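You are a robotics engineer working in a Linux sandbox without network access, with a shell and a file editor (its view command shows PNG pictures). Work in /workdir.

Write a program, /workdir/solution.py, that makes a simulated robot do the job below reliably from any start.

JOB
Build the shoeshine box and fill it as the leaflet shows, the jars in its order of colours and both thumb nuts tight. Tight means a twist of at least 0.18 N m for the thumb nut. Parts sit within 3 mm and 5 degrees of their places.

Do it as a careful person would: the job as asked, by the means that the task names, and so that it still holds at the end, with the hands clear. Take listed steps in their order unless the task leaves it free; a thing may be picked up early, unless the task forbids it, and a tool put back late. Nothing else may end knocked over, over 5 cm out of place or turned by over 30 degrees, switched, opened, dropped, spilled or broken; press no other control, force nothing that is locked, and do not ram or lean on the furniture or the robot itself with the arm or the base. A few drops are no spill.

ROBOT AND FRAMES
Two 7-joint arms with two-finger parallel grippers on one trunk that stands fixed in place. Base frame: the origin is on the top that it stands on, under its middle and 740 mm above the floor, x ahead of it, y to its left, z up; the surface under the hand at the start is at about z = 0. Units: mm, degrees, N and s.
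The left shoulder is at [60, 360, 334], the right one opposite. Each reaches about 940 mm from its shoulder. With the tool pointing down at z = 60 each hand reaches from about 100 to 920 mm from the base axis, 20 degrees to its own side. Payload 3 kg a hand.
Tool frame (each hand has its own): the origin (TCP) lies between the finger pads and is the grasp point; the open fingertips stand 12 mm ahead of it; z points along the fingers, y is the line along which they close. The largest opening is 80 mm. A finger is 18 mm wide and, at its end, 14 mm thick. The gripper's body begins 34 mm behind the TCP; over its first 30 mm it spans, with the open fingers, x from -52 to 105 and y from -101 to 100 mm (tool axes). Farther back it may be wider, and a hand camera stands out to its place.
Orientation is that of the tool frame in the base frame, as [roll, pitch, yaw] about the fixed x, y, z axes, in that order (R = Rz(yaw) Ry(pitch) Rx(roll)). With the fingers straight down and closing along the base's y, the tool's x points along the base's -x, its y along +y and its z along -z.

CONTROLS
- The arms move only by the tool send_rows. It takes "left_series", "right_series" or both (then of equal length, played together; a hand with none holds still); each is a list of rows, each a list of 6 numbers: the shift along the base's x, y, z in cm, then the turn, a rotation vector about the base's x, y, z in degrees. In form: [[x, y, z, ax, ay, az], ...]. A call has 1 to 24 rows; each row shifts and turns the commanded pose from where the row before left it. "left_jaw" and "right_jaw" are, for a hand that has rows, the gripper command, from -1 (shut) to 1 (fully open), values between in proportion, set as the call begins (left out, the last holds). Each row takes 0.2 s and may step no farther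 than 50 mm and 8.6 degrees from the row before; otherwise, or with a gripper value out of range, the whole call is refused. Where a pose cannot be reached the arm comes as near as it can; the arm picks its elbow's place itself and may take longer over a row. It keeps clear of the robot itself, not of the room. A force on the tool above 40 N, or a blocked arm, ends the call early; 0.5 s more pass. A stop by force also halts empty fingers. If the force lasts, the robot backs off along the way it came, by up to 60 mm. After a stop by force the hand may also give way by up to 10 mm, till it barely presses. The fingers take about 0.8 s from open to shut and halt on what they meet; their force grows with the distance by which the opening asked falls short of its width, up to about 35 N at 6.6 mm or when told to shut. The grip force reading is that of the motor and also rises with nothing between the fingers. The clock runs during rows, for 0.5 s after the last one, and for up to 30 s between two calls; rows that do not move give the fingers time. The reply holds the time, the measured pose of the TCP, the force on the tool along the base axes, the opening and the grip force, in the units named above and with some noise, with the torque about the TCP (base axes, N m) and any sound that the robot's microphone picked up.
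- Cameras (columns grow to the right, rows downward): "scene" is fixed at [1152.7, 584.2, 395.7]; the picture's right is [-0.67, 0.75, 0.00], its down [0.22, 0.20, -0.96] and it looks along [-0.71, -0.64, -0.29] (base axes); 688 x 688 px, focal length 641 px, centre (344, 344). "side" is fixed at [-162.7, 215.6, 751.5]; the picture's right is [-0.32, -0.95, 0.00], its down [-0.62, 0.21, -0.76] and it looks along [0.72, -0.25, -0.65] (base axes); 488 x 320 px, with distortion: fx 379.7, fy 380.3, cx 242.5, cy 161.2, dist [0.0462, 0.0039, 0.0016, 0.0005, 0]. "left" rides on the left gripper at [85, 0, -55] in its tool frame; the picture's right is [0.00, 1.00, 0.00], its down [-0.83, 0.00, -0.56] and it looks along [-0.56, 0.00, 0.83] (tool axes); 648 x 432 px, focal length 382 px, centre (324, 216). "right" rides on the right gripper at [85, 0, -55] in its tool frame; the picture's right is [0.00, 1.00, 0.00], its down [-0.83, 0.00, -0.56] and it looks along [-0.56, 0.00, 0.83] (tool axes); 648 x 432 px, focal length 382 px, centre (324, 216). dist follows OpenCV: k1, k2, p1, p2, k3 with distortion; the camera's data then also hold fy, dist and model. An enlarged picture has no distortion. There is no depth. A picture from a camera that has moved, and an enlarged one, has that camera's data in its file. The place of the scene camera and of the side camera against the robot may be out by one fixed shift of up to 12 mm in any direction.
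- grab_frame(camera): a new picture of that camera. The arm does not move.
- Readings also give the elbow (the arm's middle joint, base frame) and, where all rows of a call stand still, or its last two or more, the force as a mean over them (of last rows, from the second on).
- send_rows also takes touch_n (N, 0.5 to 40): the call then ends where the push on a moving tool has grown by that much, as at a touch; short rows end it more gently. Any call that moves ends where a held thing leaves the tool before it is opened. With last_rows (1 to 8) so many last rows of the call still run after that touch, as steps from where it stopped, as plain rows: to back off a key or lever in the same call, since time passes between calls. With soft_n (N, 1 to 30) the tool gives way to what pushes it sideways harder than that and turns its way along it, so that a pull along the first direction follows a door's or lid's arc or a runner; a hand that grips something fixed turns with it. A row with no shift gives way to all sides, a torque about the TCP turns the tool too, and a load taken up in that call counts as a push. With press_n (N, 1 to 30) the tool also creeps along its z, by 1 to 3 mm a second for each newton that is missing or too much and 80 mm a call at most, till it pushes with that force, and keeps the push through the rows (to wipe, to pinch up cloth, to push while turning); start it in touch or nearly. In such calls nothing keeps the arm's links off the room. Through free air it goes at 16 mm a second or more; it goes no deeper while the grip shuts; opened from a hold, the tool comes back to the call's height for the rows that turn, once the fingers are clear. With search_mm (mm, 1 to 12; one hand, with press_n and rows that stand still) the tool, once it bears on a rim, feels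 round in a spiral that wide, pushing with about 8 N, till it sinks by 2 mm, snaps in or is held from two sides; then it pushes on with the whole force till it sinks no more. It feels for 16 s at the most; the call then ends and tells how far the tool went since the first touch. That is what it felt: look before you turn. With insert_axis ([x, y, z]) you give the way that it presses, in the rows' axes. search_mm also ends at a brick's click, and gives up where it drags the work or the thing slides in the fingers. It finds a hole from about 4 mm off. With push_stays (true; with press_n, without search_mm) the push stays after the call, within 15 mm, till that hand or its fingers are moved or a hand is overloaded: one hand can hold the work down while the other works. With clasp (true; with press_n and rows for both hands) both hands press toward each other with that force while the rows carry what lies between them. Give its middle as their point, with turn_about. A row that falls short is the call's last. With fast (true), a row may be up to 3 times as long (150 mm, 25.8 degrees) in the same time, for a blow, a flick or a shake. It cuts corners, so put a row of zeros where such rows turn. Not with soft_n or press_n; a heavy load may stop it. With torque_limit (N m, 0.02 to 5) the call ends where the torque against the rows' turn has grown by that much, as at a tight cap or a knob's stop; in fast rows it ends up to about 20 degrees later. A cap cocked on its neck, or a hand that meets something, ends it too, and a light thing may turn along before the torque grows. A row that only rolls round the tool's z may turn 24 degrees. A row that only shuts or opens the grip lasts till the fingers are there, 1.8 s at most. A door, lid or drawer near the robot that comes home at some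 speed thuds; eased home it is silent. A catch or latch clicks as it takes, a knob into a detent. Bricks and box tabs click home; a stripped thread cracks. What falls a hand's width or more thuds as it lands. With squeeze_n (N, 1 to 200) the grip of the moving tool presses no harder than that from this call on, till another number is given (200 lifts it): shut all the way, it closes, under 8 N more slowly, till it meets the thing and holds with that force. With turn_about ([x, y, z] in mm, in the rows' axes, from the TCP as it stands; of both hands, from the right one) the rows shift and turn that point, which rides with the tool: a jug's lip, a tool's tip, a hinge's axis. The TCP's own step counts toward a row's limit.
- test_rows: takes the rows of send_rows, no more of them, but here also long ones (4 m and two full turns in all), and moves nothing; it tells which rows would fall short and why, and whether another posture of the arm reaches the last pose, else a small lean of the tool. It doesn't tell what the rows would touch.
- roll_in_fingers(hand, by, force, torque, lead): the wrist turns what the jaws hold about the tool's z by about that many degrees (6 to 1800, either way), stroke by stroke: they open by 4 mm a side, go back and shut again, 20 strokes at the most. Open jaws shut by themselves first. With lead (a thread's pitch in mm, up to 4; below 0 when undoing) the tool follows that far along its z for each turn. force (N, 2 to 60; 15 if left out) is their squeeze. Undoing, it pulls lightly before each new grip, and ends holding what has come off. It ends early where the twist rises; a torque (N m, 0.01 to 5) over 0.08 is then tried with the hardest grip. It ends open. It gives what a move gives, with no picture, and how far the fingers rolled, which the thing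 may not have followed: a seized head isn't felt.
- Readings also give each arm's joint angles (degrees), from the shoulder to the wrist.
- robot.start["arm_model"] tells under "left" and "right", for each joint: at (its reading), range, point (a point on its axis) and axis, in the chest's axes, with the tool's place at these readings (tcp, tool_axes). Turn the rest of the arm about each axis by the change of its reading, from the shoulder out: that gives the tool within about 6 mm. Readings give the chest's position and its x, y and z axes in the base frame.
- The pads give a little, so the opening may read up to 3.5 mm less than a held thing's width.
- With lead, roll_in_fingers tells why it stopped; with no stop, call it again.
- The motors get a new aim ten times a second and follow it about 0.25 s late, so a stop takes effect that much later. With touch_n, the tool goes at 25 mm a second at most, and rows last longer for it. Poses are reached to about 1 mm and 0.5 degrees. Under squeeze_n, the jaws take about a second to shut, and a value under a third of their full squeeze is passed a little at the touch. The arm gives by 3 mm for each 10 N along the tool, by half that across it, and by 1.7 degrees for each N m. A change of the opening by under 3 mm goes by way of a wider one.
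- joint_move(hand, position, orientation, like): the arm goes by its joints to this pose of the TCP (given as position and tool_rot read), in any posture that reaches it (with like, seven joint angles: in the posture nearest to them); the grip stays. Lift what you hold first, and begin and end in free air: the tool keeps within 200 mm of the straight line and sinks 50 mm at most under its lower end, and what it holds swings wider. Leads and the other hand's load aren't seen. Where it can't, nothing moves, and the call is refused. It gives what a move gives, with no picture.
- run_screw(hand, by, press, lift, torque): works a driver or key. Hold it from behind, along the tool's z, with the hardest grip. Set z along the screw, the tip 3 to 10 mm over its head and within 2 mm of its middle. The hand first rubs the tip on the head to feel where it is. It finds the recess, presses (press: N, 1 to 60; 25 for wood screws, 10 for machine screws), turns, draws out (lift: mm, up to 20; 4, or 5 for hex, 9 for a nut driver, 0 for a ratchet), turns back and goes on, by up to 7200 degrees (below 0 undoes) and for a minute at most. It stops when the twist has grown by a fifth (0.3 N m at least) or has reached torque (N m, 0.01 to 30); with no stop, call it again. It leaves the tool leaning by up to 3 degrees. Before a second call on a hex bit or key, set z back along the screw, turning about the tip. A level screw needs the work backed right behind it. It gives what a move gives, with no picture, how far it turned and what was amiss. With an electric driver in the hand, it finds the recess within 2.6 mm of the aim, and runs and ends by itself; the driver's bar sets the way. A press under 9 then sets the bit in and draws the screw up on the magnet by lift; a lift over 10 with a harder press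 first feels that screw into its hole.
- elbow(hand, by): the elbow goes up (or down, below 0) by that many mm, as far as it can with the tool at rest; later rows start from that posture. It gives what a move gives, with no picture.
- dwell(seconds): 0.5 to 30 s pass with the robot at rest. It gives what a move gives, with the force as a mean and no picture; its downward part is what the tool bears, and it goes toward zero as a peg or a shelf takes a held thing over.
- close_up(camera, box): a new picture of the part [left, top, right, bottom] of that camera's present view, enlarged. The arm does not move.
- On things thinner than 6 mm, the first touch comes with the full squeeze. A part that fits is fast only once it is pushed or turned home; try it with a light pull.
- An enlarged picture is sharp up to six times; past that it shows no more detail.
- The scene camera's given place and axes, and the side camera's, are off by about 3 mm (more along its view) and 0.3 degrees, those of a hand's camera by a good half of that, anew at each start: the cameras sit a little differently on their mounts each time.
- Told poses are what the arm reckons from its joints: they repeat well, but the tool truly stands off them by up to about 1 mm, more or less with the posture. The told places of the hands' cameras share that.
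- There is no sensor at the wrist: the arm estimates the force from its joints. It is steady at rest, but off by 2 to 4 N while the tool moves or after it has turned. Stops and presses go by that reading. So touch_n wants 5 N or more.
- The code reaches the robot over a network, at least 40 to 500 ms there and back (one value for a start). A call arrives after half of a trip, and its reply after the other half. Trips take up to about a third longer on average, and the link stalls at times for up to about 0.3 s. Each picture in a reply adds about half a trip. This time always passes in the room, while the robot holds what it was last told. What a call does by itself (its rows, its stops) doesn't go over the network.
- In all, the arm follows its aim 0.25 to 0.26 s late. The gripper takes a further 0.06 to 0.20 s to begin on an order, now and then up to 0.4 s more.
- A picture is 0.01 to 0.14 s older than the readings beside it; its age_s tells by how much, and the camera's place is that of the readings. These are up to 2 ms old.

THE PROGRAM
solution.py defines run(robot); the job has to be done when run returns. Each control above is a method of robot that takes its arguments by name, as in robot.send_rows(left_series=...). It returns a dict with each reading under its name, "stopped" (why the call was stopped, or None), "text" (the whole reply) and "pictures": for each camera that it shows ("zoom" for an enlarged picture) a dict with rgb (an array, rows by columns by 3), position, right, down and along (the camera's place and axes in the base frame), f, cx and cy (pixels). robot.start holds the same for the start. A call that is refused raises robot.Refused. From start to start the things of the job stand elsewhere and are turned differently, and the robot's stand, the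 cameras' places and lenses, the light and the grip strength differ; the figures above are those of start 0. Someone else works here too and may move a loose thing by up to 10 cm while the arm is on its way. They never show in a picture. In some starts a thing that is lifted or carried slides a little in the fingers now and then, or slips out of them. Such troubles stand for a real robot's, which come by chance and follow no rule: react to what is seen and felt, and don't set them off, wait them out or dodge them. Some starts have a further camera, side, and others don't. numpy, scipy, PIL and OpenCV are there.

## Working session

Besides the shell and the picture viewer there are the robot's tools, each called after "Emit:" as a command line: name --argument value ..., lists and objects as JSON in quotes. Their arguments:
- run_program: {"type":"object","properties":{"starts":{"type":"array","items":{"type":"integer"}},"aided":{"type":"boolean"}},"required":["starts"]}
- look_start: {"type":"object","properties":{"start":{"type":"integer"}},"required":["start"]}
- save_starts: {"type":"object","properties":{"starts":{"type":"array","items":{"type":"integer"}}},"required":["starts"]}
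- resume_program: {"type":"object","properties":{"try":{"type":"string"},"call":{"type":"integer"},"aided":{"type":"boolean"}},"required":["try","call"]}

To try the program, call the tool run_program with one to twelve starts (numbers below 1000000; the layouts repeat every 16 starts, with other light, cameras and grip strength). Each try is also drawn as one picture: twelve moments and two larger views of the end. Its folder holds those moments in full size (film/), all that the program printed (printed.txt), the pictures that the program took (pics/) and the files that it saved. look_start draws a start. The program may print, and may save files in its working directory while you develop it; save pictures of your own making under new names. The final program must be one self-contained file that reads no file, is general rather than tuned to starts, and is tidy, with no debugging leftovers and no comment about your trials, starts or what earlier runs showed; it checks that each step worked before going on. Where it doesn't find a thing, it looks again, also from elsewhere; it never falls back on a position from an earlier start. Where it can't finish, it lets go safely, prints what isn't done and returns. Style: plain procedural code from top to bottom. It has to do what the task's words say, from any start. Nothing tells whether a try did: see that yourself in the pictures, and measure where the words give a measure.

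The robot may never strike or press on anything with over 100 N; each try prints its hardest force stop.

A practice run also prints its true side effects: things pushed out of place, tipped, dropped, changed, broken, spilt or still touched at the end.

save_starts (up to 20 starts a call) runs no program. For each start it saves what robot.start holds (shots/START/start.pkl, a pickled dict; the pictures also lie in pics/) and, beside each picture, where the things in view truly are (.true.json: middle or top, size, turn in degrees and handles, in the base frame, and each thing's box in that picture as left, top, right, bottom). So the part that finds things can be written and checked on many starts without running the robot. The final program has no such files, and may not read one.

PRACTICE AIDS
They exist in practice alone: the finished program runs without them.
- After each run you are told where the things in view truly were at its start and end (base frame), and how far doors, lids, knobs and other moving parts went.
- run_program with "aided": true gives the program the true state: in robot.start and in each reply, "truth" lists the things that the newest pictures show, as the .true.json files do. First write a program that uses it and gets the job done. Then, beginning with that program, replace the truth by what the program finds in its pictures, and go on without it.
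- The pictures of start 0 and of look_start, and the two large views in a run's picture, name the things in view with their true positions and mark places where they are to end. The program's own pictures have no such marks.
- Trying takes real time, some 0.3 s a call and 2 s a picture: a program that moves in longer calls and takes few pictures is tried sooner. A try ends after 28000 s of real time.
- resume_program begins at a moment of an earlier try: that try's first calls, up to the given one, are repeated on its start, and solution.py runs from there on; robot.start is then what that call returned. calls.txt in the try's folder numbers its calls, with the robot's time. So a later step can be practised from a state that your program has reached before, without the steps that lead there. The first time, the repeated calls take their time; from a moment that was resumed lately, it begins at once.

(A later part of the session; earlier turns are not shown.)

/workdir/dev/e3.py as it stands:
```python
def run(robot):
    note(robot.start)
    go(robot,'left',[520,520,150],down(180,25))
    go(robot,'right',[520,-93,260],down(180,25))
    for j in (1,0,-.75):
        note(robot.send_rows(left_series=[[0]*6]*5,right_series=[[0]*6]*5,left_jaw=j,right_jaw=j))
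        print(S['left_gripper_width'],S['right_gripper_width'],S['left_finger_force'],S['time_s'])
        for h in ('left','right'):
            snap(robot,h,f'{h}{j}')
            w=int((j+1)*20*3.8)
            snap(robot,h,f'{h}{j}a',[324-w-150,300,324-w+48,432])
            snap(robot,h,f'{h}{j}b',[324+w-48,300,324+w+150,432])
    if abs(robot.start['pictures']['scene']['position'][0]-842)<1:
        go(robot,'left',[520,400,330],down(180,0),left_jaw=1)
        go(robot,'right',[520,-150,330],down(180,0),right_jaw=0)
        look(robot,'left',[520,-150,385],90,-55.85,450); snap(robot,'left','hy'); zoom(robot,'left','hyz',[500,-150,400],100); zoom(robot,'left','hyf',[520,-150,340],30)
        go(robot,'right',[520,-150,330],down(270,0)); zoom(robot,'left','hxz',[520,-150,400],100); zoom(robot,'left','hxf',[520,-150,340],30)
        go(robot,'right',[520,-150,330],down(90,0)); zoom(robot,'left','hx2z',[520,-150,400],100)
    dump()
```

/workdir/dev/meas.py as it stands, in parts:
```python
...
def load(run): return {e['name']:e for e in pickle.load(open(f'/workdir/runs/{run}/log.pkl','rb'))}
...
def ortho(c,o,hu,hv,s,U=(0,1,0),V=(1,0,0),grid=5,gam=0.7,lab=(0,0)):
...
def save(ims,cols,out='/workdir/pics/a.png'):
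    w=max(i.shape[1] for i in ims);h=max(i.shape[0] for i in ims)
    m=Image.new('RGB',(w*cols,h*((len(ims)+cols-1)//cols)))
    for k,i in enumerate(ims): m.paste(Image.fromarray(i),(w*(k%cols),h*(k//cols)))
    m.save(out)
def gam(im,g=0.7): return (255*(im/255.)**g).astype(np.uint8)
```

```bash
cd /workdir/dev; ls ../runs; python3 -c "
from meas import *
L=load('006_start5')
save([gam(L[n]['pic']['rgb'],.6) for n in ['left1a','left1b','left0a','left-0.75a']],2)
save([ortho(L['hyz']['pic'],[500,-150,400],130,100,2.5,(-1,0,0),(0,0,-1),10,lab=(20,-70)),ortho(L['hxz']['pic'],[520,-150,400],130,100,2.5,(-1,0,0),(0,0,-1),10,lab=(0,-70)),ortho(L['hx2z']['pic'],[520,-65,400],130,100,2.5,(-1,0,0),(0,0,-1),10,lab=(0,-70)),ortho(L['hxf']['pic'],[520,-150,345],60,40,5.4,(-1,0,0),(0,0,-1),5,lab=(0,-15))],2,'/workdir/pics/b.png')
"
```

```text
002_start0
003_start9
004_start5
005_start5
006_start0
006_start10
006_start4
006_start5
```

View /workdir/pics/a.png

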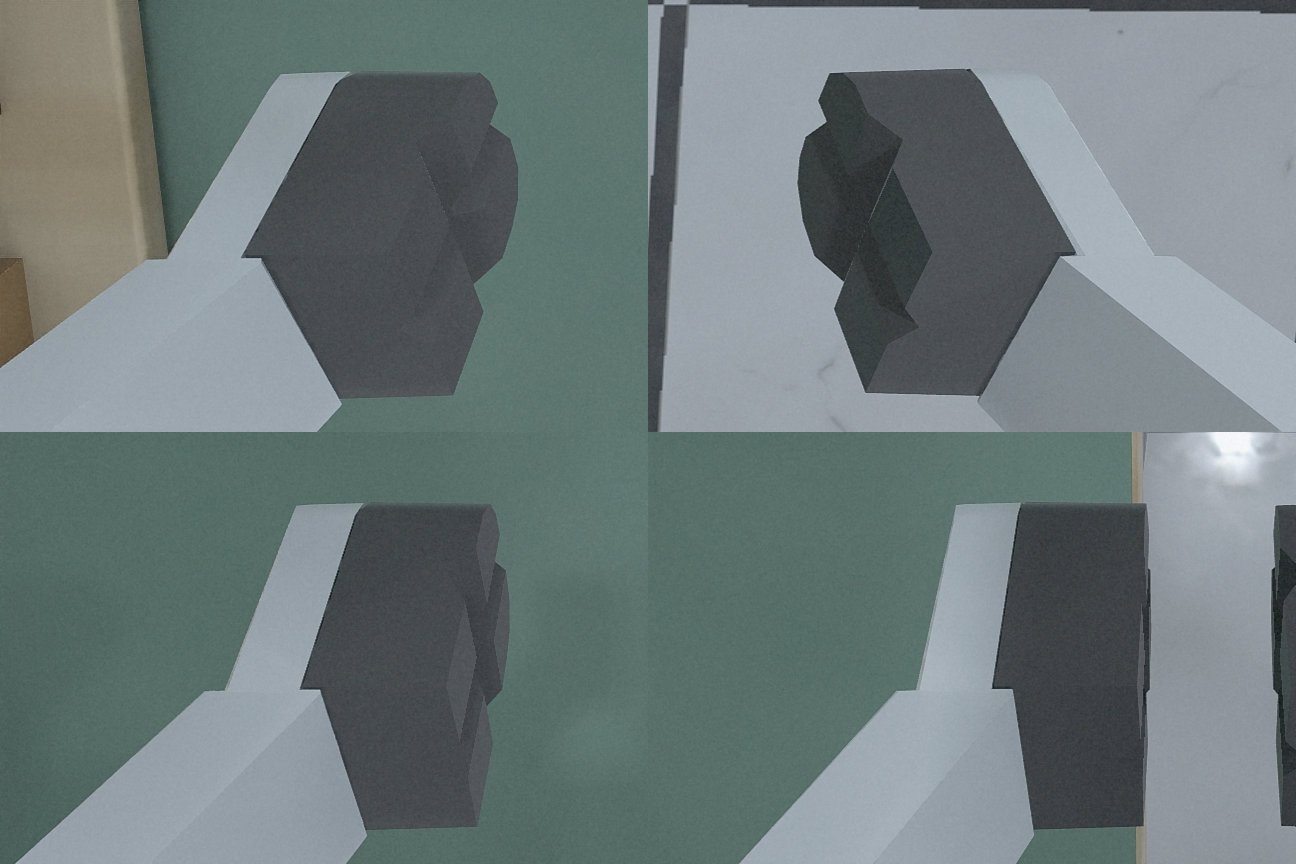

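View /workdir/pics/b.png

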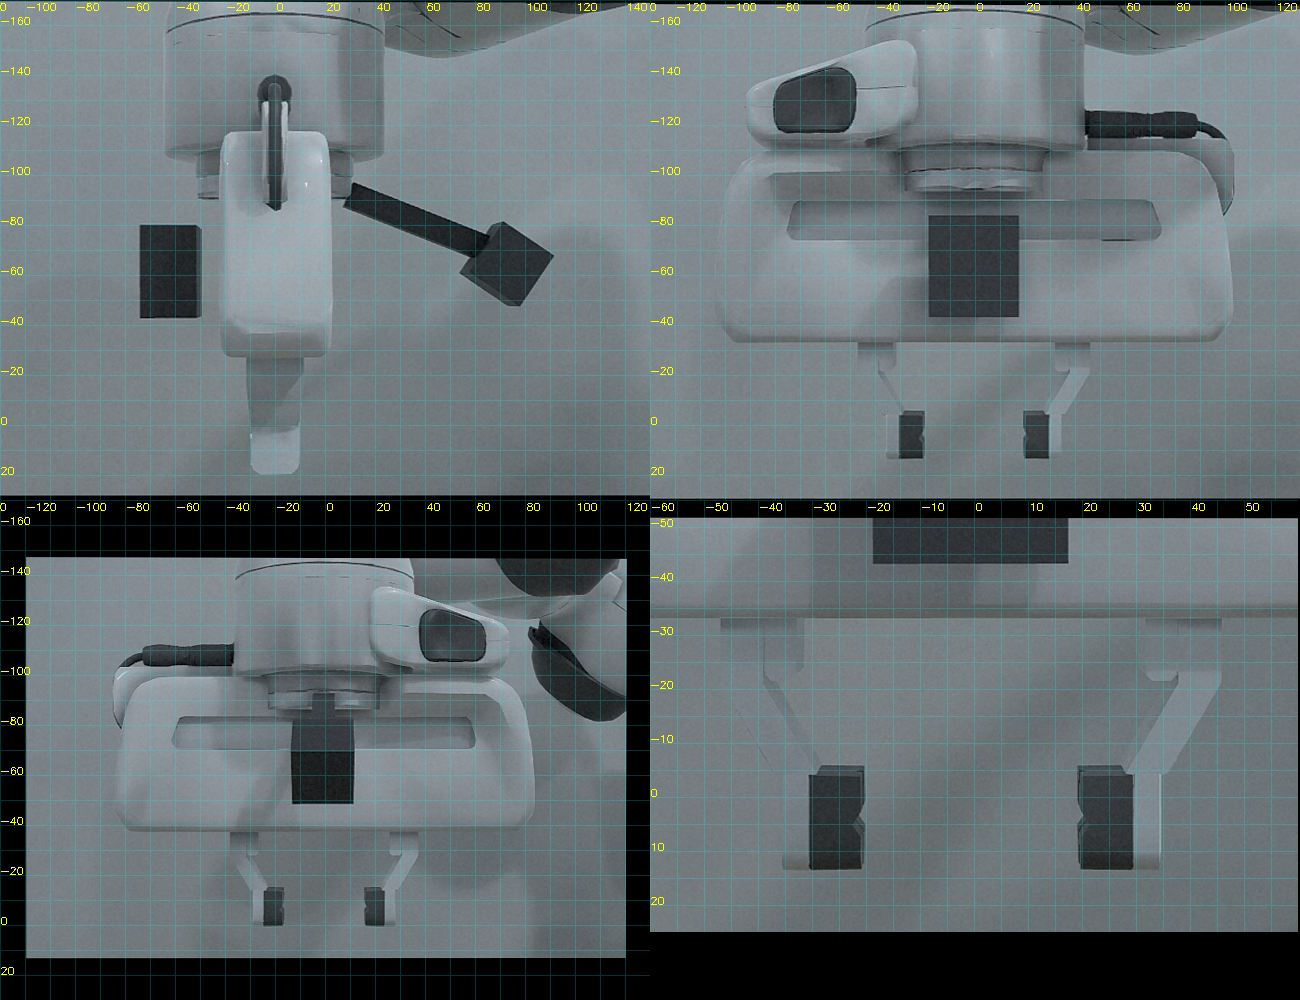

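```bash
cd /workdir/dev; python3 -c "
from meas import *
L=load('005_start5')
c=L['s_daub']['pic']
ims=[ortho(L['foot']['pic'],[637,-448,43],80,36,4.5,lab=(0,0)),
ortho(L['stuff']['pic'],[385,157,38],80,36,4.5),
ortho(L['s_end']['pic'],[415,-403,70],80,66,4.5,(0,1,0),(0,0,-1),lab=(0,-61)),
np.hstack([ortho(c,[385,272,66],26,60,4.5,c['right'],(0,0,-1),lab=(0,-57)),
ortho(L['s_jar']['pic'],[468,132,40],30,60,4.5,c['right'],(0,0,-1),lab=(0,-31)),
ortho(L['s_foot']['pic'],[637,-291,20],24,60,4.5,c['right'],(0,0,-1),lab=(0,-11))])]
save([np.vstack([ims[0],ims[2]]),np.vstack([ims[1],ims[3]])],2)
for n in ['postT','nut']: print({k:v for k,v in L[n]['pic'].items() if k!='rgb'})
for r in ['006_start5','006_start0','006_start4','006_start10']:
  L=load(r)
  from scipy.spatial.transform import Rotation as Rot
  for h in ['left','right']:
    e=L[h+'1'];c=e['pic'];R=Rot.from_euler('xyz',e['state'][h+'_tool_rot'],degrees=True).as_matrix()
    print(r,h,c['f'],c['cx'],c['cy'],c['rgb'].shape,np.round(R.T@(c['position']-e['state'][h+'_position']),2),np.round(R.T@c['along'],4),list(c))
"; python3 -c "
import pickle
for s in range(16):
  p=pickle.load(open(f'../shots/{s}/start.pkl','rb'))['pictures']
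  print(s,[(k,c['f'],c['rgb'].shape[:2],c.get('dist') is not None) for k,c in p.items() if k!='side'])
" | head -16
```

```text
{'position': array([ 574.4, -222. ,  338.4]), 'right': array([-0.0022,  1.    , -0.0014]), 'down': array([ 1.0e+00,  2.2e-03, -8.0e-04]), 'along': array([-8.0e-04, -1.4e-03, -1.0e+00]), 'f': 2294.6, 'cx': 270.0, 'cy': 258.0, 'age_s': 0.069}
{'position': array([ 599.2, -402.1,  299.4]), 'right': array([ 0.0043,  1.    , -0.0022]), 'down': array([ 1.    , -0.0043, -0.0025]), 'along': array([-0.0025, -0.0022, -1.    ]), 'f': 1877.4, 'cx': -274.9, 'cy': -29.5, 'age_s': 0.088}
006_start5 left 382.4 324.0 216.0 (432, 648, 3) [ 85.7   -1.1  -54.59] [-0.5619  0.001   0.8272] ['position', 'right', 'down', 'along', 'f', 'cx', 'cy', 'age_s', 'rgb']
006_start5 right 382.4 324.0 216.0 (432, 648, 3) [ 85.37   0.31 -53.66] [-0.5622  0.0016  0.827 ] ['position', 'right', 'down', 'along', 'f', 'cx', 'cy', 'age_s', 'rgb']
006_start0 left 382.4 324.0 216.0 (432, 648, 3) [ 84.28   0.09 -55.68] [-0.5615 -0.0013  0.8275] ['position', 'right', 'down', 'along', 'f', 'cx', 'cy', 'age_s', 'rgb']
006_start0 right 382.4 324.0 216.0 (432, 648, 3) [ 84.33  -0.99 -54.26] [-0.5617 -0.0015  0.8274] ['position', 'right', 'down', 'along', 'f', 'cx', 'cy', 'age_s', 'rgb']
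006_start4 left 382.4 324.0 216.0 (432, 648, 3) [ 83.85   0.2  -55.37] [-5.629e-01 -7.000e-04  8.265e-01] ['position', 'right', 'down', 'along', 'f', 'cx', 'cy', 'age_s', 'rgb']
006_start4 right 382.4 324.0 216.0 (432, 648, 3) [ 84.55  -1.08 -54.13] [-0.563   0.001   0.8265] ['position', 'right', 'down', 'along', 'f', 'cx', 'cy', 'age_s', 'rgb']
006_start10 left 382.4 324.0 216.0 (432, 648, 3) [ 84.6    1.39 -55.43] [-5.637e-01  2.000e-04  8.260e-01] ['position', 'right', 'down', 'along', 'f', 'cx', 'cy', 'age_s', 'rgb']
006_start10 right 382.4 324.0 216.0 (432, 648, 3) [ 83.87  -0.22 -54.56] [-5.634e-01  6.000e-04  8.262e-01] ['position', 'right', 'down', 'along', 'f', 'cx', 'cy', 'age_s', 'rgb']
0 [('scene', 641.1, (688, 688), False), ('right', 382.4, (432, 648), False), ('left', 382.4, (432, 648), False)]
1 [('scene', 917.7, (688, 688), False), ('right', 382.4, (432, 648), False), ('left', 382.4, (432, 648), False)]
2 [('scene', 649.6, (688, 688), False), ('right', 382.4, (432, 648), False), ('left', 382.4, (432, 648), False)]
3 [('scene', 744.1, (688, 688), False), ('right', 382.4, (432, 648), False), ('left', 382.4, (432, 648), False)]
4 [('scene', 668.4, (688, 688), False), ('right', 382.4, (432, 648), False), ('left', 382.4, (432, 648), False)]
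5 [('scene', 945.1, (688, 688), False), ('right', 382.4, (432, 648), False), ('left', 382.4, (432, 648), False)]
6 [('scene', 678.6, (688, 688), False), ('right', 382.4, (432, 648), False), ('left', 382.4, (432, 648), False)]
7 [('scene', 944.5, (688, 688), False), ('right', 382.4, (432, 648), False), ('left', 382.4, (432, 648), False)]
8 [('scene', 858.5, (688, 688), False), ('right', 382.4, (432, 648), False), ('left', 382.4, (432, 648), False)]
9 [('scene', 632.5, (688, 688), False), ('right', 382.4, (432, 648), False), ('left', 382.4, (432, 648), False)]
10 [('scene', 634.9, (688, 688), False), ('right', 382.4, (432, 648), False), ('left', 382.4, (432, 648), False)]
11 [('scene', 713.0, (688, 688), False), ('right', 382.4, (432, 648), False), ('left', 382.4, (432, 648), False)]
12 [('scene', 945.1, (688, 688), False), ('right', 382.4, (432, 648), False), ('left', 382.4, (432, 648), False)]
13 [('scene', 729.0, (688, 688), False), ('right', 382.4, (432, 648), False), ('left', 382.4, (432, 648), False)]
14 [('scene', 683.0, (688, 688), False), ('right', 382.4, (432, 648), False), ('left', 382.4, (432, 648), False)]
15 [('scene', 879.0, (688, 688), False), ('right', 382.4, (432, 648), False), ('left', 382.4, (432, 648), False)]
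```

View /workdir/pics/a.png

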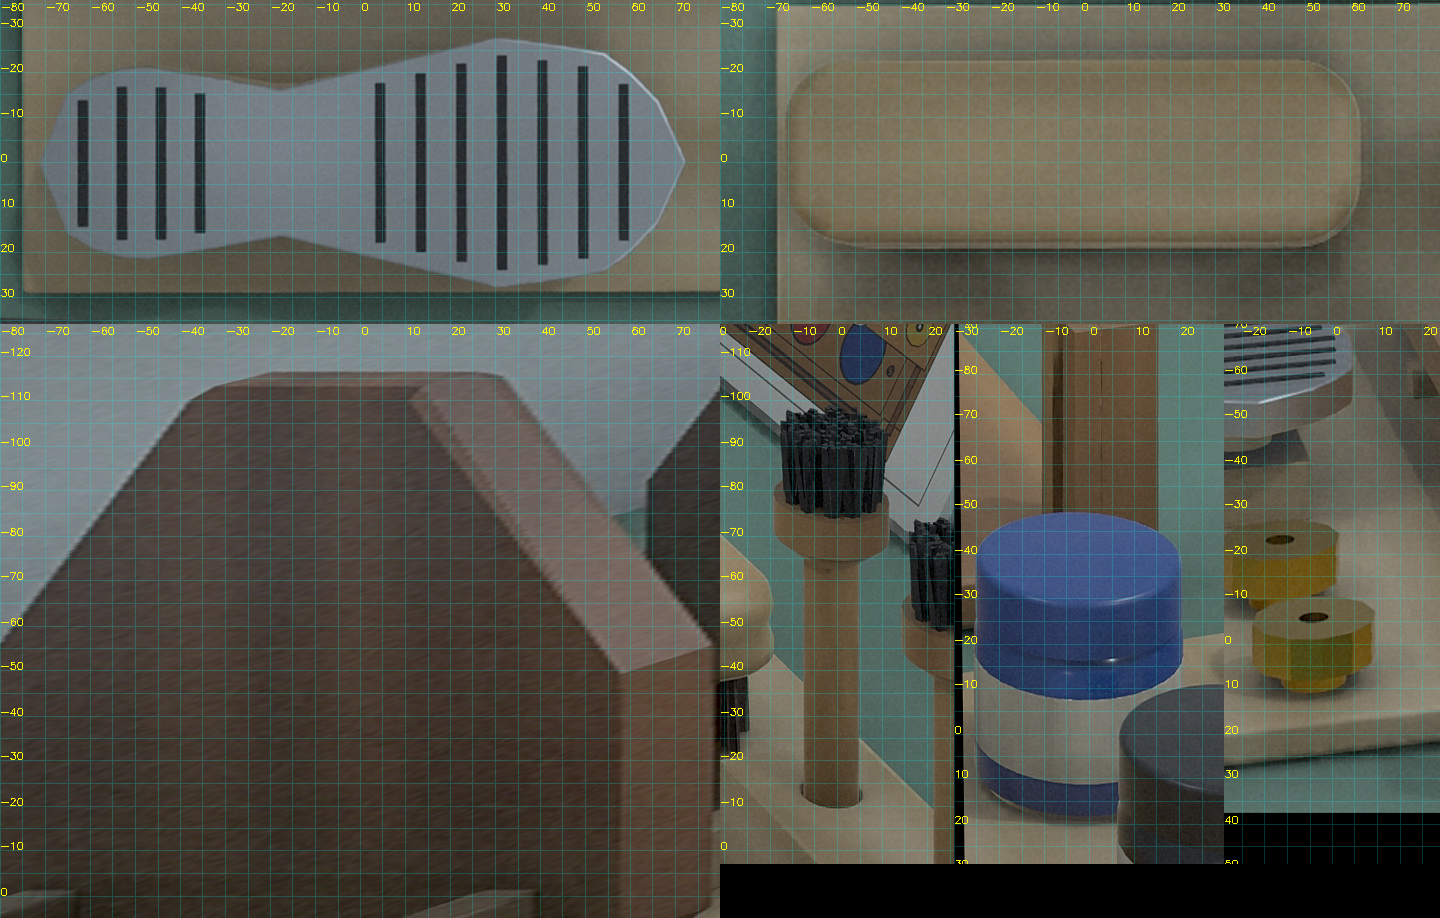

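```bash
cd /workdir/dev
python3 -c "
from meas import *
ref=None
for r in ['006_start5','006_start0','006_start4','006_start10']:
  L=load(r)
  for h in ['left','right']:
    out=[]
    for n,(x,y) in [('1a',(255,258)),('1b',(420,256)),('-0.75a',(355,256))]:
      g=cv2.cvtColor(L[h+n]['pic']['rgb'],cv2.COLOR_RGB2GRAY).astype(np.float32)
      t=cv2.cvtColor(load('006_start5')['left'+n]['pic']['rgb'],cv2.COLOR_RGB2GRAY).astype(np.float32)[y-40:y+40,x-40:x+40]
      m=cv2.matchTemplate(g,t,cv2.TM_CCOEFF_NORMED); _,v,_,l=cv2.minMaxLoc(m)
      out.append((l[0]+40-x,l[1]+40-y,round(v,2)))
    print(r,h,out)
"
```

```text
006_start5 left [(0, 0, 1.0), (0, 0, 1.0), (0, 0, 1.0)]
006_start5 right [(6, 10, 0.96), (-25, 9, 0.96), (-6, 11, 0.98)]
006_start0 left [(-13, -4, 0.99), (-45, -2, 0.99), (-25, -3, 0.99)]
006_start0 right [(8, -15, 0.95), (-31, -13, 0.95), (-6, -14, 0.98)]
006_start4 left [(29, -23, 0.99), (-48, -23, 0.99), (1, -23, 0.99)]
006_start4 right [(-14, 16, 0.96), (-8, 14, 0.95), (-11, 16, 0.99)]
006_start10 left [(-55, 28, 0.99), (-76, 27, 0.98), (-62, 27, 0.98)]
006_start10 right [(-11, -15, 0.95), (-38, -15, 0.95), (-22, -14, 0.98)]
```

```bash
cd /workdir/dev; python3 -c "
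from meas import *
from scipy.spatial.transform import Rotation as Rot
L=load('006_start5')
a=dict(A=(281,74),B=(345,73),C=(245,256),D=(262,259),E=(342,403),F=(453,395),G=(168,258),H=(146,261),T=(480,73))
b=dict(A=(308,73),B=(372,72),C=(345,256),D=(365,258),E=(385,403),F=(495,394),G=(269,258),H=(249,260),T=(497,72))
e=L['left1a'];c=e['pic'];c2=L['left-0.75a']['pic'];R=Rot.from_euler('xyz',e['state']['left_tool_rot'],degrees=True).as_matrix()
for k in a:
  u=(np.array(a[k])+.5-[c['cx'],c['cy']])/c['f'];v=(np.array(b[k])+.5-[c2['cx'],c2['cy']])/c2['f']
  z=35/(v[0]-u[0]); P=c['position']+z*(u[0]*c['right']+u[1]*c['down']+c['along'])
  print(k,np.round(R.T@(P-e['state']['left_position']),2))
"
cat > p1_shapes.py <<'E'
"""Builds the shoeshine box and fills it as its leaflet shows.

Every part is found and measured by fitting a wire model of it to the edges in
the cameras' pictures. Poses are 4 x 4 matrices; units are mm, degrees and N.
"""
import cv2
import numpy as np
from scipy.spatial import ConvexHull
from scipy.spatial.transform import Rotation

HANDS = ("left", "right")


# ---------------------------------------------------------------- poses

def shift(x=0.0, y=0.0, z=0.0):
    pose = np.eye(4)
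    pose[:3, 3] = x, y, z
    return pose


def turn(x=0.0, y=0.0, z=0.0):
    pose = np.eye(4)
    pose[:3, :3] = Rotation.from_rotvec([x, y, z], degrees=True).as_matrix()
    return pose


def inverse(pose):
    return np.linalg.inv(pose)


def carry(pose, points):
    return np.asarray(points, float) @ pose[:3, :3].T + pose[:3, 3]


def nudged(pose, step, pivot):
    """The pose after a shift step[:3] and a turn step[3:] about the pivot."""
    return shift(*(pivot + step[:3])) @ turn(*step[3:]) @ shift(*-pivot) @ pose


def difference(start, end):
    """The shift and the rotation vector that lead from one pose to another."""
    spin = Rotation.from_matrix(end[:3, :3] @ start[:3, :3].T).as_rotvec(degrees=True)
    return np.concatenate([end[:3, 3] - start[:3, 3], spin])


def length(vector):
    return np.linalg.norm(vector, axis=-1)


def heading(pose):
    return np.degrees(np.arctan2(pose[1, 0], pose[0, 0]))


def lean(pose):
    return np.degrees(np.arccos(np.clip(pose[2, 2], -1, 1)))


# ---------------------------------------------------------------- wire models
# A piece is (lines, tubes, solids): straight edges, upright cylinders whose
# outline depends on the view, and the corners of convex bodies that hide things.

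def loop(outline, z):
    corners = [(x, y, z) for x, y in outline]
    return list(zip(corners, corners[1:] + corners[:1])), [], []


def circle(x, y, radius, sides=32):
    angles = np.arange(sides) * 2 * np.pi / sides
    return [(x + radius * np.cos(a), y + radius * np.sin(a)) for a in angles]


def rectangle(x0, x1, y0, y1):
    return [(x0, y0), (x1, y0), (x1, y1), (x0, y1)]


def bulk(outline, z0, z1):
    return [], [], [[(x, y, z) for x, y in outline for z in (z0, z1)]]


def prism(outline, z0, z1):
    uprights = [((x, y, z0), (x, y, z1)) for x, y in outline]
    return loop(outline, z0)[0] + loop(outline, z1)[0] + uprights, [], bulk(outline, z0, z1)[2]


def tube(x, y, radius, z0, z1):
    return [], [(x, y, radius, z0, z1)], bulk(circle(x, y, radius, 20), z0, z1)[2]


def stood_up(piece):
    lines, _, solids = piece
    return list(carry(turn(x=90), lines)), [], [carry(turn(x=90), s) for s in solids]


def model(pieces):
    """Joins pieces and samples their edges."""
    points, tangents, spans = [np.zeros((0, 3))], [np.zeros((0, 3))], [np.zeros(0)]
    for start, end in np.array([line for piece in pieces for line in piece[0]], float):
        size = length(end - start)
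        count = int(size / 0.83) + 1
        points.append(start + np.outer((np.arange(count) + 0.5) / count, end - start))
        tangents.append(np.tile((end - start) / size, (count, 1)))
        spans.append(np.full(count, size / count))
    solids = [np.array(solid, float) for piece in pieces for solid in piece[2]]
    return {"points": np.vstack(points), "tangents": np.vstack(tangents), "spans": np.concatenate(spans),
            "tubes": [t for piece in pieces for t in piece[1]],
            "solids": [np.unique(ConvexHull(s).equations.round(4), axis=0) for s in solids],
            "corners": np.vstack(solids)}


E
cat > p1b_param.py <<'E'
D=dict(fx=140,fy=86,fz=10,pz=60,pw=24,pb=16,s0=8.6,s1=15.4,rodx=112,rodr=3,dowx=104,dowy=37,dowr=3,dowz=18,thz=144,
 hx=114,hy=28,hhx=104,hhr=3.45,jx=68,jr=23.4,dx=85,dr=6.4,bx=63.5,by=21,
 jarr=23,lidr=22.7,jarz=47.3,lab0=7.5,lab1=26,stem=6,colr=12.4,col0=76,col1=85,
 brx=62.5,bry=20,brz=29,brc=14,brz0=20,
 ex=70.5,ez=122,et=22,es=52,th=3,sx=124,sz=50,tx=136,ty=22,thx=112,thr=3.55,tfx=35,tfr=4.3,
 nr=13.45,nz0=5,nh=3.3,nb=6.5,rib=0.0,ribw=1.0,ribz=32,ftz=31,ftz0=24,
 gx=8.7,gz0=-5.5,gz1=11.3,gp=9.6,gw=14.6,gd=8.3,gxb=-8.7,gzb=-5.5,gh=16,gky=26,gkz=-22,gkx=10.5,gp0=9.6,gw0=14.6,gdb=8.3)
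def frame_model():
    g=D
    pieces=[prism(rectangle(-g['fx'],g['fx'],-g['fy'],g['fy']),0,g['fz'])]
    w,b,s0,s1=g['pw'],g['pb'],g['s0'],g['s1']
    for sx in (-1,1):
        pieces+=[tube(sx*g['rodx'],0,g['rodr'],10,160),loop(circle(sx*g['rodx'],0,g['rodr']),g['thz'])]
        for sy in (-1,1):
            pieces.append(tube(sx*g['dowx'],sy*g['dowy'],g['dowr'],10,18))
            def at(o): return [(sx*(g['fx']-a),sy*(g['fy']-c)) for a,c in o]
            o=[(0,0),(w,0),(w,s0),(b,s0),(b,s1),(w,s1),(w,w),(s1,w),(s1,b),(s0,b),(s0,w),(0,w)]
            pieces.append((prism(at(o),g['fz'],g['pz'])[0],[],[]))
            for r in [(0,w,0,s0),(0,s0,0,w),(0,b,0,b),(s1,w,s1,w)]: pieces.append(bulk(at(rectangle(*r)),g['fz'],g['pz']))
    return model(pieces)
def holder_model(cut):
    g=D
    return model([prism(rectangle(-g['hx'],g['hx'],-g['hy'],g['hy']),0,16)]+[loop(o,16) for o in cut+[circle(s*g['hhx'],0,g['hhr']) for s in(-1,1)]])
def rounded(hx,hy,r):
    return [(np.sign(x)*(hx-r)+x,np.sign(y)*(hy-r)+y) for x,y in [(r*np.cos(a),r*np.sin(a)) for q in range(4) for a in np.radians(q*90+np.linspace(.01,89.99,7))]]
def footrest_model():
    g=D
    half=[(-72,0),(-66,15),(-57,20),(-48,21),(-18,16.2),(30,27.7),(54,24),(66,13.5)]
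    o=half+[(72,0)]+[(x,-y) for x,y in half[:0:-1]]
    ribs=[(-62.6,14),(-54,17),(-45.3,17),(-36.6,15.5),(3.6,17.7),(12.6,19.8),(21.6,22),(30.6,23.8),(39.6,22.7),(48.6,21.3),(57.6,17.3)]
    p=[loop(o,g['ftz']),loop(o,g['ftz0']),bulk([q for q in o if q[0]<=-18],g['ftz0'],g['ftz']),bulk([q for q in o if q[0]>=-18],g['ftz0'],g['ftz'])]
    p+=[loop(rectangle(x+g['rib']-g['ribw'],x+g['rib']+g['ribw'],-y,y),g['ribz']) for x,y in ribs]
    for s in (-1,1): p+=[tube(35*s,0,8,12,24),tube(35*s,0,4,0,12)]
    return model(p)
def hand_model(opening):
    g=D
    p=[bulk(rectangle(-21,21,-101,101),-100,-34),bulk(rectangle(-53,-29,-18,18),-80,-43),bulk(circle(0,0,50,12),-300,-100)]
    for s in (-1,1):
        def at(*pts): return [(x,s*(opening/2+y),z) for x,y,z in pts]
        x=g['gx']
        lines=[at((x,g['gp0'],g['gz0']),(x,g['gp'],10)),at((x,g['gw0'],g['gz0']),(x,g['gw'],10)),at((x,1,g['gz1']),(x,9,g['gz1'])),
          at((x,g['gd'],g['gz0']),(-8,g['gdb'],g['gz0'])),at((g['gxb'],1,g['gzb']),(g['gxb'],8,g['gzb'])),at((x,g['gh'],g['gz0']),(g['gkx'],g['gky'],g['gkz']))]
        solids=[at(*[(a,y,z) for a in(-8.7,8.7) for y in (0,14.6) for z in (-5.5,11.5)]),
                at(*[(a*w,y,z) for a in(-1,1) for w,y,z in[(8.7,8.3,-5.5),(8.7,16,-5.5),(10.5,18,-22),(10.5,26,-22),(10.5,18,-34),(10.5,26,-34)]])]
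        p.append((lines,[],solids))
    return model(p)
def make(k):
    g=D
    if k=='frame': return frame_model()
    if k=='jar holder': return holder_model([circle(s*g['jx'],0,g['jr']) for s in(-1,0,1)])
    if k=='brush holder': return holder_model([circle(s*g['dx'],0,g['dr']) for s in(-1,1)]+[rectangle(-g['bx'],g['bx'],-g['by'],g['by'])])
    if k=='jar': return model([tube(0,0,g['jarr'],0,32),tube(0,0,g['lidr'],33,g['jarz']),loop(circle(0,0,g['lidr'],48),g['jarz']),loop(circle(0,0,g['jarr'],48),g['lab0']),loop(circle(0,0,g['jarr'],48),g['lab1'])])
    if k=='dauber': return model([tube(0,0,g['stem'],0,g['col0']),tube(0,0,g['colr'],g['col0'],g['col1']),loop(circle(0,0,g['colr']),g['col0']),loop(circle(0,0,g['colr']),g['col1']),bulk(circle(0,0,11.5,12),85,103)])
    if k=='brush': return model([loop(rounded(g['brx'],g['bry'],g['brc']),g['brz']),bulk(rounded(60,18,14),19,34)])
    if k=='end panel': return model([stood_up(prism([(-g['ex'],0),(g['ex'],0),(g['ex'],g['es']),(g['et'],g['ez']),(-g['et'],g['ez']),(-g['ex'],g['es'])],-g['th'],g['th']))])
    if k=='side panel': return model([prism(rectangle(-g['sx'],g['sx'],-g['th'],g['th']),0,g['sz'])])
    if k=='top bar': return model([prism(rectangle(-g['tx'],g['tx'],-g['ty'],g['ty']),0,12)]+[loop(circle(s*x,0,r),12) for s in(-1,1) for x,r in[(g['thx'],g['thr']),(g['tfx'],g['tfr'])]])
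    if k=='nut': return model([prism(circle(0,0,g['nr'],12),g['nz0'],14),loop(circle(0,0,g['nh']),14),tube(0,0,g['nb'],0,g['nz0'])])
    if k=='footrest': return footrest_model()
MODELS={k:make(k) for k in ['frame','jar holder','brush holder','jar','dauber','brush','end panel','side panel','top bar','nut','footrest']}
E
cat > p2_fit.py <<'E'
# ---------------------------------------------------------------- what is known

things = {}     # name: its kind, its pose, and the hand that holds it (the pose is then in that tool's frame)
mounts = {}     # camera: the correction to its told place
readings = {}   # the newest readings of the robot


def tool_pose(hand):
    pose = shift(*readings[hand + "_position"])
    pose[:3, :3] = Rotation.from_euler("xyz", readings[hand + "_tool_rot"], degrees=True).as_matrix()
    return pose


def pose_in(view, name):
    thing = things[name]
    return view["tools"][thing["hand"]] @ thing["pose"] if thing["hand"] else thing["pose"]


def model_in(view, name):
    thing = things[name]
    return view["hands"][thing["hand"]] if thing["kind"] == "hand" else MODELS[thing["kind"]]


# ---------------------------------------------------------------- pictures

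def make_view(picture, camera):
    eye = shift(*picture["position"])
    eye[:3, :3] = Rotation.from_matrix(np.column_stack([picture[k] for k in ("right", "down", "along")])).as_matrix()
    image = cv2.GaussianBlur(np.asarray(picture["rgb"], np.float32), (0, 0), 0.7)
    return {"camera": camera, "image": image, "eye": eye @ mounts.get(camera, np.eye(4)),
            "f": picture["f"], "centre": np.array([picture["cx"], picture["cy"]]) - 0.5,
            "tools": {hand: tool_pose(hand) for hand in HANDS},
            "hands": {hand: hand_model(readings[hand + "_gripper_width"]) for hand in HANDS}}


def project(view, points):
    """Pixels and depths of points."""
    local = carry(inverse(view["eye"]), points)
    depth = np.maximum(local[..., 2], 1e-3)
    return view["centre"] + view["f"] * local[..., :2] / depth[..., None], depth


def in_picture(view, pixels, margin=3):
    size = np.array(view["image"].shape[1::-1])
    return np.all((pixels >= margin) & (pixels < size - 1 - margin), axis=-1)


def colours_at(view, pixels):
    pixels = pixels.astype(np.float32)
    return cv2.remap(view["image"], pixels[..., 0], pixels[..., 1], cv2.INTER_LINEAR, borderMode=cv2.BORDER_REPLICATE)


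def hidden(points, eye, shape, pose, margin):
    """Which points the shape, grown by the margin, hides from the eye."""
    points, eye = carry(inverse(pose), points), carry(inverse(pose), eye)
    result = np.zeros(len(points), bool)
    for planes in shape["solids"]:
        outside = points @ planes[:, :3].T + planes[:, 3] - margin
        slope = (eye - points) @ planes[:, :3].T + 1e-9
        crossing = -outside / slope
        enters = np.where(slope < 0, crossing, 0).max(axis=1).clip(0)
        leaves = np.where(slope > 0, crossing, 1).min(axis=1).clip(None, 1)
        result |= enters < leaves
    return result


def wire(shape, pose, eye):
    """Points, directions and lengths of a shape's edge samples, with its tubes' outlines as the eye sees them."""
    points, tangents, spans = [shape["points"]], [shape["tangents"]], [shape["spans"]]
    local = carry(inverse(pose), eye)
    for x, y, radius, z0, z1 in shape["tubes"]:
        distance = np.hypot(local[0] - x, local[1] - y)
        if distance > radius:
            heights = np.linspace(z0 + 0.5, z1 - 0.5, int((z1 - z0) / 0.83))
            for side in (-1, 1):
                angle = np.arctan2(local[1] - y, local[0] - x) + side * np.arccos(radius / distance)
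                points.append([(x + radius * np.cos(angle), y + radius * np.sin(angle), z) for z in heights])
                tangents.append(np.tile([0, 0, 1], (len(heights), 1)))
                spans.append(np.full(len(heights), 0.83))
    return carry(pose, np.vstack(points)), np.vstack(tangents) @ pose[:3, :3].T, np.concatenate(spans)


def visible_edges(view, name):
    """A thing's edge samples that the view shows, some five pixels apart."""
    eye = view["eye"][:3, 3]
    points, tangents, spans = wire(model_in(view, name), pose_in(view, name), eye)
    pixels, depth = project(view, points)
    along = project(view, points + 0.1 * tangents)[0] - pixels
    run = length(along) * 10 * spans
    keep = np.diff((np.cumsum(run) // 5), prepend=0) > 0
    index = np.flatnonzero(keep & in_picture(view, pixels) & (depth > 20))
    for other in things:
        shape, pose = model_in(view, other), pose_in(view, other)
        corners, corner_depth = project(view, carry(pose, shape["corners"]))
        near = np.all((pixels[index] > corners.min(0) - 9) & (pixels[index] < corners.max(0) + 9), axis=1)
        near |= corner_depth.min() < 1
        if near.any():
            margin = -0.12 if other == name else 0.6 if things[other]["kind"] == "hand" else -0.3
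            near[near] = hidden(points[index[near]], eye, shape, pose, margin)
            index = index[~near]
    along = along[index] / length(along[index])[:, None]
    return {"index": index, "points": points[index], "pixels": pixels[index], "along": along, "across": along[:, ::-1] * [1, -1],
            "scale": view["f"] / depth[index], "run": np.maximum(run[index], 5)}


def edge_candidates(view, edges, reach):
    """Offsets (pixels) and strengths (0 to 1) of the picture's edges across each sample, within reach (mm)."""
    half = int(min(reach * edges["scale"].max(), 70)) + 4
    steps = np.arange(-half, half + 1)
    lines = edges["pixels"][:, None] + steps[:, None] * edges["across"][:, None]
    profile = np.mean([colours_at(view, lines + side * edges["along"][:, None]) for side in (-3, -1.5, 0, 1.5, 3)], 0)
    slope = length(profile[:, 2:] - profile[:, :-2]) / 2
    before, here, after = slope[:, :-2], slope[:, 1:-1], slope[:, 2:]
    offsets = steps[2:-2] + (0.5 * (after - before) / np.maximum(2 * here - before - after, 1e-6)).clip(-0.5, 0.5)
    contrast = here / (1.0 + 0.022 * profile[:, 2:-2].mean(axis=2))
    rival = cv2.dilate(here, np.ones((1, 9), np.uint8))
    strength = contrast ** 3 / (1 + contrast ** 3) * (here / (rival + 1e-6)) ** 2
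    strength *= (here >= before) & (here > after) & in_picture(view, lines[:, 2:-2], 1)
    return offsets, strength


def support(view, name, slack=0.5):
    """The share of a thing's visible edges that the picture bears out, and their length (mm)."""
    edges = visible_edges(view, name)
    if len(edges["points"]) < 4:
        return 0.0, 0.0
    offsets, strength = edge_candidates(view, edges, 2 * slack)
    width = np.hypot(slack * edges["scale"], 0.8)[:, None]
    found = (strength * np.exp(-0.5 * (offsets / width) ** 2)).max(axis=1)
    weights = edges["run"] / edges["scale"]
    return float(np.average(found, weights=weights)), float(weights.sum())


# ---------------------------------------------------------------- fitting models to pictures

def pivot_of(name, views):
    if name in things:
        return np.zeros(3) if things[name]["hand"] else things[name]["pose"][:3, 3].copy()
    view = next(v for v in reversed(views) if name in HANDS or v["camera"] == name)
    return (view["tools"][name] if name in HANDS else view["eye"])[:3, 3].copy()


def edge_equations(view, name, unknowns, pivots, reach):
    """How each unknown moves a thing's edge samples across the picture, and what lies there."""
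    edges = visible_edges(view, name)
    if len(edges["points"]) < 3:
        return None
    slant = ((edges["pixels"] - view["centre"]) * edges["across"]).sum(axis=1) / view["f"]
    pull = edges["scale"][:, None] * np.column_stack([edges["across"], -slant]) @ view["eye"][:3, :3].T
    hand = things[name]["hand"]
    rows = np.zeros((len(pull), len(unknowns), 6))
    for mover, sign, frame in ((name, 1, view["tools"][hand] if hand else np.eye(4)),
                               (hand, 1, np.eye(4)), (view["camera"], -1, np.eye(4))):
        if mover in unknowns:
            arm, force = carry(inverse(frame), edges["points"]) - pivots[mover], pull @ frame[:3, :3]
            rows[:, unknowns.index(mover)] += sign * np.hstack([force, np.radians(np.cross(arm, force))])
    offsets, strength = edge_candidates(view, edges, reach)
    return {"rows": rows.reshape(len(pull), -1), "offsets": offsets, "strength": strength,
            "scale": edges["scale"], "share": edges["run"] / (12 * edges["scale"] + 15), "index": edges["index"], "pull": pull}


def fit(views, spreads, reach):
    """Moves things and cameras till the wire models lie on the pictures' edges.

    spreads tells for each how far it may be off (three shifts, three turns). Returns how sure the result is.
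    """
    unknowns = list(spreads)
    stiffness = 1 / np.concatenate([spreads[name] for name in unknowns]) ** 2
    total = np.zeros(len(stiffness))
    for span in (reach, max(reach / 2.5, 1.0), 0.8):
        pivots = {name: pivot_of(name, views) for name in unknowns}
        blocks = [edge_equations(view, name, unknowns, pivots, span)
                  for view in views for name in unknowns if name in things]
        step = np.zeros(len(total))
        for blur in np.geomspace(span / 2, max(span / 8, 0.15), 10):
            matrix, vector = np.diag(stiffness), -stiffness * total
            for block in filter(None, blocks):
                width = np.hypot(blur * block["scale"], 0.7)[:, None]
                miss = block["offsets"] - (block["rows"] @ step)[:, None]
                votes = block["strength"] * np.exp(-0.5 * (miss / width) ** 2)
                vote = votes.sum(axis=1) + 1e-9
                weight = vote / (vote + 0.25) * block["share"] / ((0.1 * block["scale"]) ** 2 + 0.25 ** 2)
                matrix += block["rows"].T @ (weight[:, None] * block["rows"])
                vector += block["rows"].T @ (weight * (votes * block["offsets"]).sum(axis=1) / vote)
            step = np.linalg.solve(matrix, vector)
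        total += step
        for name, move in zip(unknowns, step.reshape(-1, 6)):
            if name in things:
                things[name]["pose"] = nudged(things[name]["pose"], move, pivots[name])
            for view in views:
                if name == view["camera"]:
                    view["eye"] = nudged(view["eye"], move, pivots[name])
                if name in HANDS:
                    view["tools"][name] = nudged(view["tools"][name], move, pivots[name])
    return dict(zip(unknowns, np.sqrt(np.diag(np.linalg.inv(matrix))).reshape(-1, 6)))


E
cat > dbg.py <<'E'
def overlay(view,names=None,up=1):
    im=(255*(np.clip(view['image']/max(np.percentile(view['image'],99),1),0,1))**0.8).astype(np.uint8)
    if up!=1: im=cv2.resize(im,None,fx=up,fy=up,interpolation=cv2.INTER_CUBIC)
    im=np.ascontiguousarray(im)
    for n in (names or things):
        e=visible_edges(view,n)
        if len(e['points'])<1: continue
        o,s=edge_candidates(view,e,1.0); w=np.hypot(.3*e['scale'],.8)[:,None]
        ok=(s*np.exp(-.5*(o/w)**2)).max(1)>.3
        for p,k in zip(e['pixels'],ok):
            q=np.round((p+.5)*up-.5).astype(int); im[q[1],q[0]]=(0,255,255) if k else (255,0,255)
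    return im
E
cat > calib.py <<'E'
import pickle,sys
from meas import save
for f in ['p1_shapes.py','p1b_param.py','p2_fit.py','dbg.py']: exec(open(f).read())
np.set_printoptions(precision=2,suppress=True,linewidth=170)
def views_of(run):
    out=[]
    for e in pickle.load(open(f'../runs/{run}/log.pkl','rb')):
        readings.update(e['state']); v=make_view(e['pic'],e['cam']); v['name']=e['name']; v['open']={h:e['state'][h+'_gripper_width'] for h in HANDS}; out.append(v)
    return out
def dims(groups,params,prior,D0,span=0.8):
    # groups: list of (views, spreads, things); Gauss-Newton on D with the poses marginalised
    H=np.diag([1/prior.get(p,1.0)**2 for p in params]);b=H@np.array([D0[p]-D[p] for p in params])
    alt={}
    for p in params:
        D[p]+=1e-4; alt[p]={k:make(k) for k in MODELS} if p[0]!='g' else {}; D[p]-=1e-4
    for views,spreads,th in groups:
        things.clear();things.update(th)
        un=list(spreads);n=6*len(un);piv={k:pivot_of(k,views) for k in un}
        M=np.zeros((n+len(params),)*2);v=np.zeros(len(M));M[:n,:n]=np.diag(1/np.concatenate([spreads[k] for k in un])**2)
        for view in views:
            for name in un:
                if name not in things: continue
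                B=edge_equations(view,name,un,piv,span)
                if not B: continue
                P0=wire(model_in(view,name),pose_in(view,name),view['eye'][:3,3])[0][B['index']]
                J=[]
                for p in params:
                    if things[name]['kind']=='hand':
                        D[p]+=1e-4; m=hand_model(view['open'][things[name]['hand']]); D[p]-=1e-4
                    else: m=alt[p][things[name]['kind']]
                    J.append(((wire(m,pose_in(view,name),view['eye'][:3,3])[0][B['index']]-P0)*B['pull']).sum(1)/1e-4)
                R=np.hstack([B['rows'],np.array(J).T])
                w=np.hypot(span/3*B['scale'],.7)[:,None]
                votes=B['strength']*np.exp(-.5*(B['offsets']/w)**2);vote=votes.sum(1)+1e-9
                W=vote/(vote+.25)*B['share']/((.1*B['scale'])**2+.25**2)
                M+=R.T@(W[:,None]*R);v+=R.T@(W*(votes*B['offsets']).sum(1)/vote)
        A=np.linalg.inv(M[:n,:n])
        H+=M[n:,n:]-M[n:,:n]@A@M[:n,n:];b+=v[n:]
    s=np.linalg.solve(H,b)
    for p,d in zip(params,s): D[p]+=d
    MODELS.update({k:make(k) for k in MODELS})
    return np.sqrt(np.diag(np.linalg.inv(H)))
E
cat > cal1.py <<'E'
exec(open('calib.py').read())
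D0=dict(D)
params=['gz0','gz1','gp','gw','gd','gzb','gh','gky','gp0','gw0','gdb']
G=[]
for r in ['006_start5','006_start0','006_start4','006_start10']:
    V=views_of(r)
    for h in HANDS:
        G.append(([v for v in V if v['name'].startswith(h) and v['name'][-1] in 'ab'],{'f':[3,3,3,.15,.15,.15]},h))
for it in range(7):
    groups=[]
    for views,sp,h in G:
        for v in views: v['hands'][h]=hand_model(v['open'][h])
        things.clear();things['f']=dict(kind='hand',hand=h,pose=np.eye(4))
        fit(views,sp,5)
        if it in(0,6):
            print(difference(np.eye(4),things['f']['pose']),np.array([support(v,'f',.2)[0] for v in views]))
        groups.append((views,sp,dict(things)))
        if it==6:
            things['f']=dict(kind='hand',hand=h,pose=np.eye(4)); fit(views[:2],sp,5); print('   ',difference(np.eye(4),things['f']['pose']))
    sd=dims(groups,params,{},D0,1.5 if it<3 else .6)
print({p:(round(D[p],2),round(s,2)) for p,s in zip(params,sd)})
save([overlay(v) for v in views[:2]],2)
E
time python3 cal1.py | sed 's/np.float64//g'
```

```text
A [ 10.48 -54.48   8.93]
B [ 10.55 -49.64   8.98]
C [ 10.89 -49.54  -6.42]
D [ 11.14 -48.16  -6.79]
E [ -6.91 -48.2   -6.72]
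F [ -6.61 -40.16  -6.29]
G [ 10.91 -54.47  -6.58]
H [ 11.02 -55.71  -6.87]
T [  8.91 -40.27  10.38]
[ 2.04 -0.11 -0.92  0.08  0.23 -0.14] [0.7  0.7  0.69 0.75 0.68 0.66]
[-0.52  0.63  0.75  0.04  0.21 -0.12] [0.78 0.61 0.78 0.73 0.75 0.69]
[-0.78 -1.23 -0.81  0.    0.25 -0.13] [0.78 0.74 0.77 0.78 0.7  0.74]
[-0.56 -1.11  1.3   0.02  0.25  0.02] [0.77 0.74 0.78 0.74 0.67 0.67]
[-2.67  0.34  1.72  0.07  0.25 -0.14] [0.75 0.77 0.73 0.79 0.69 0.69]
[ 0.29 -0.86 -1.3   0.09  0.21  0.08] [0.75 0.76 0.8  0.74 0.64 0.74]
[-1.75 -2.14 -2.11 -0.17  0.08 -0.09] [0.6  0.75 0.67 0.78 0.63 0.73]
[-0.58 -1.34  0.53 -0.04  0.23 -0.17] [0.82 0.49 0.78 0.68 0.7  0.65]
[ 1.04  0.53  0.28  0.01 -0.   -0.  ] [0.17 0.14 0.16 0.15 0.2  0.19]
    [ 3.29  1.53 -1.95 -0.04 -0.    0.02]
[ 2.24  0.18 -0.83  0.02 -0.01  0.04] [0.37 0.22 0.19 0.14 0.21 0.19]
    [ 3.36  0.76 -2.8  -0.02 -0.    0.01]
[ 2.87 -1.14  0.01 -0.01  0.01 -0.01] [0.31 0.33 0.14 0.17 0.15 0.16]
    [ 2.89 -1.13 -1.48  0.    0.   -0.  ]
[ 3.16 -0.98 -0.62  0.03 -0.    0.02] [0.36 0.36 0.16 0.15 0.13 0.17]
    [ 3.13 -1.08 -0.95 -0.   -0.    0.01]
[-0.97  0.01  0.95 -0.04 -0.   -0.01] [0.27 0.24 0.23 0.21 0.26 0.25]
    [-0.65  0.4   0.85  0.02 -0.01 -0.01]
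[ 3.39 -0.57  3.5   0.06 -0.   -0.05] [0.24 0.36 0.21 0.22 0.21 0.22]
    [ 3.97 -0.86 -1.65 -0.01  0.01  0.01]
[-2.16 -1.24  1.72 -0.02  0.   -0.01] [0.19 0.21 0.18 0.26 0.25 0.21]
    [-1.72 -1.3   1.79  0.    0.   -0.  ]
[ 3.26 -0.96  4.58  0.03 -0.   -0.  ] [0.34 0.36 0.18 0.24 0.19 0.18]
    [ 3.24 -1.   -1.21  0.01 -0.   -0.  ]
{'gz0': ((-12.03), (0.5)), 'gz1': ((5.8), (0.47)), 'gp': ((7.34), (0.05)), 'gw': ((6.77), (0.1)), 'gd': ((9.7), (0.22)), 'gzb': ((-10.65), (0.49)), 'gh': ((12.48), (0.37)), 'gky': ((7.79), (0.47)), 'gp0': ((7.37), (0.05)), 'gw0': ((10.93), (0.07)), 'gdb': ((8.99), (0.32))}
real	0m8.323s
user	0m8.195s
sys	0m0.318s
```

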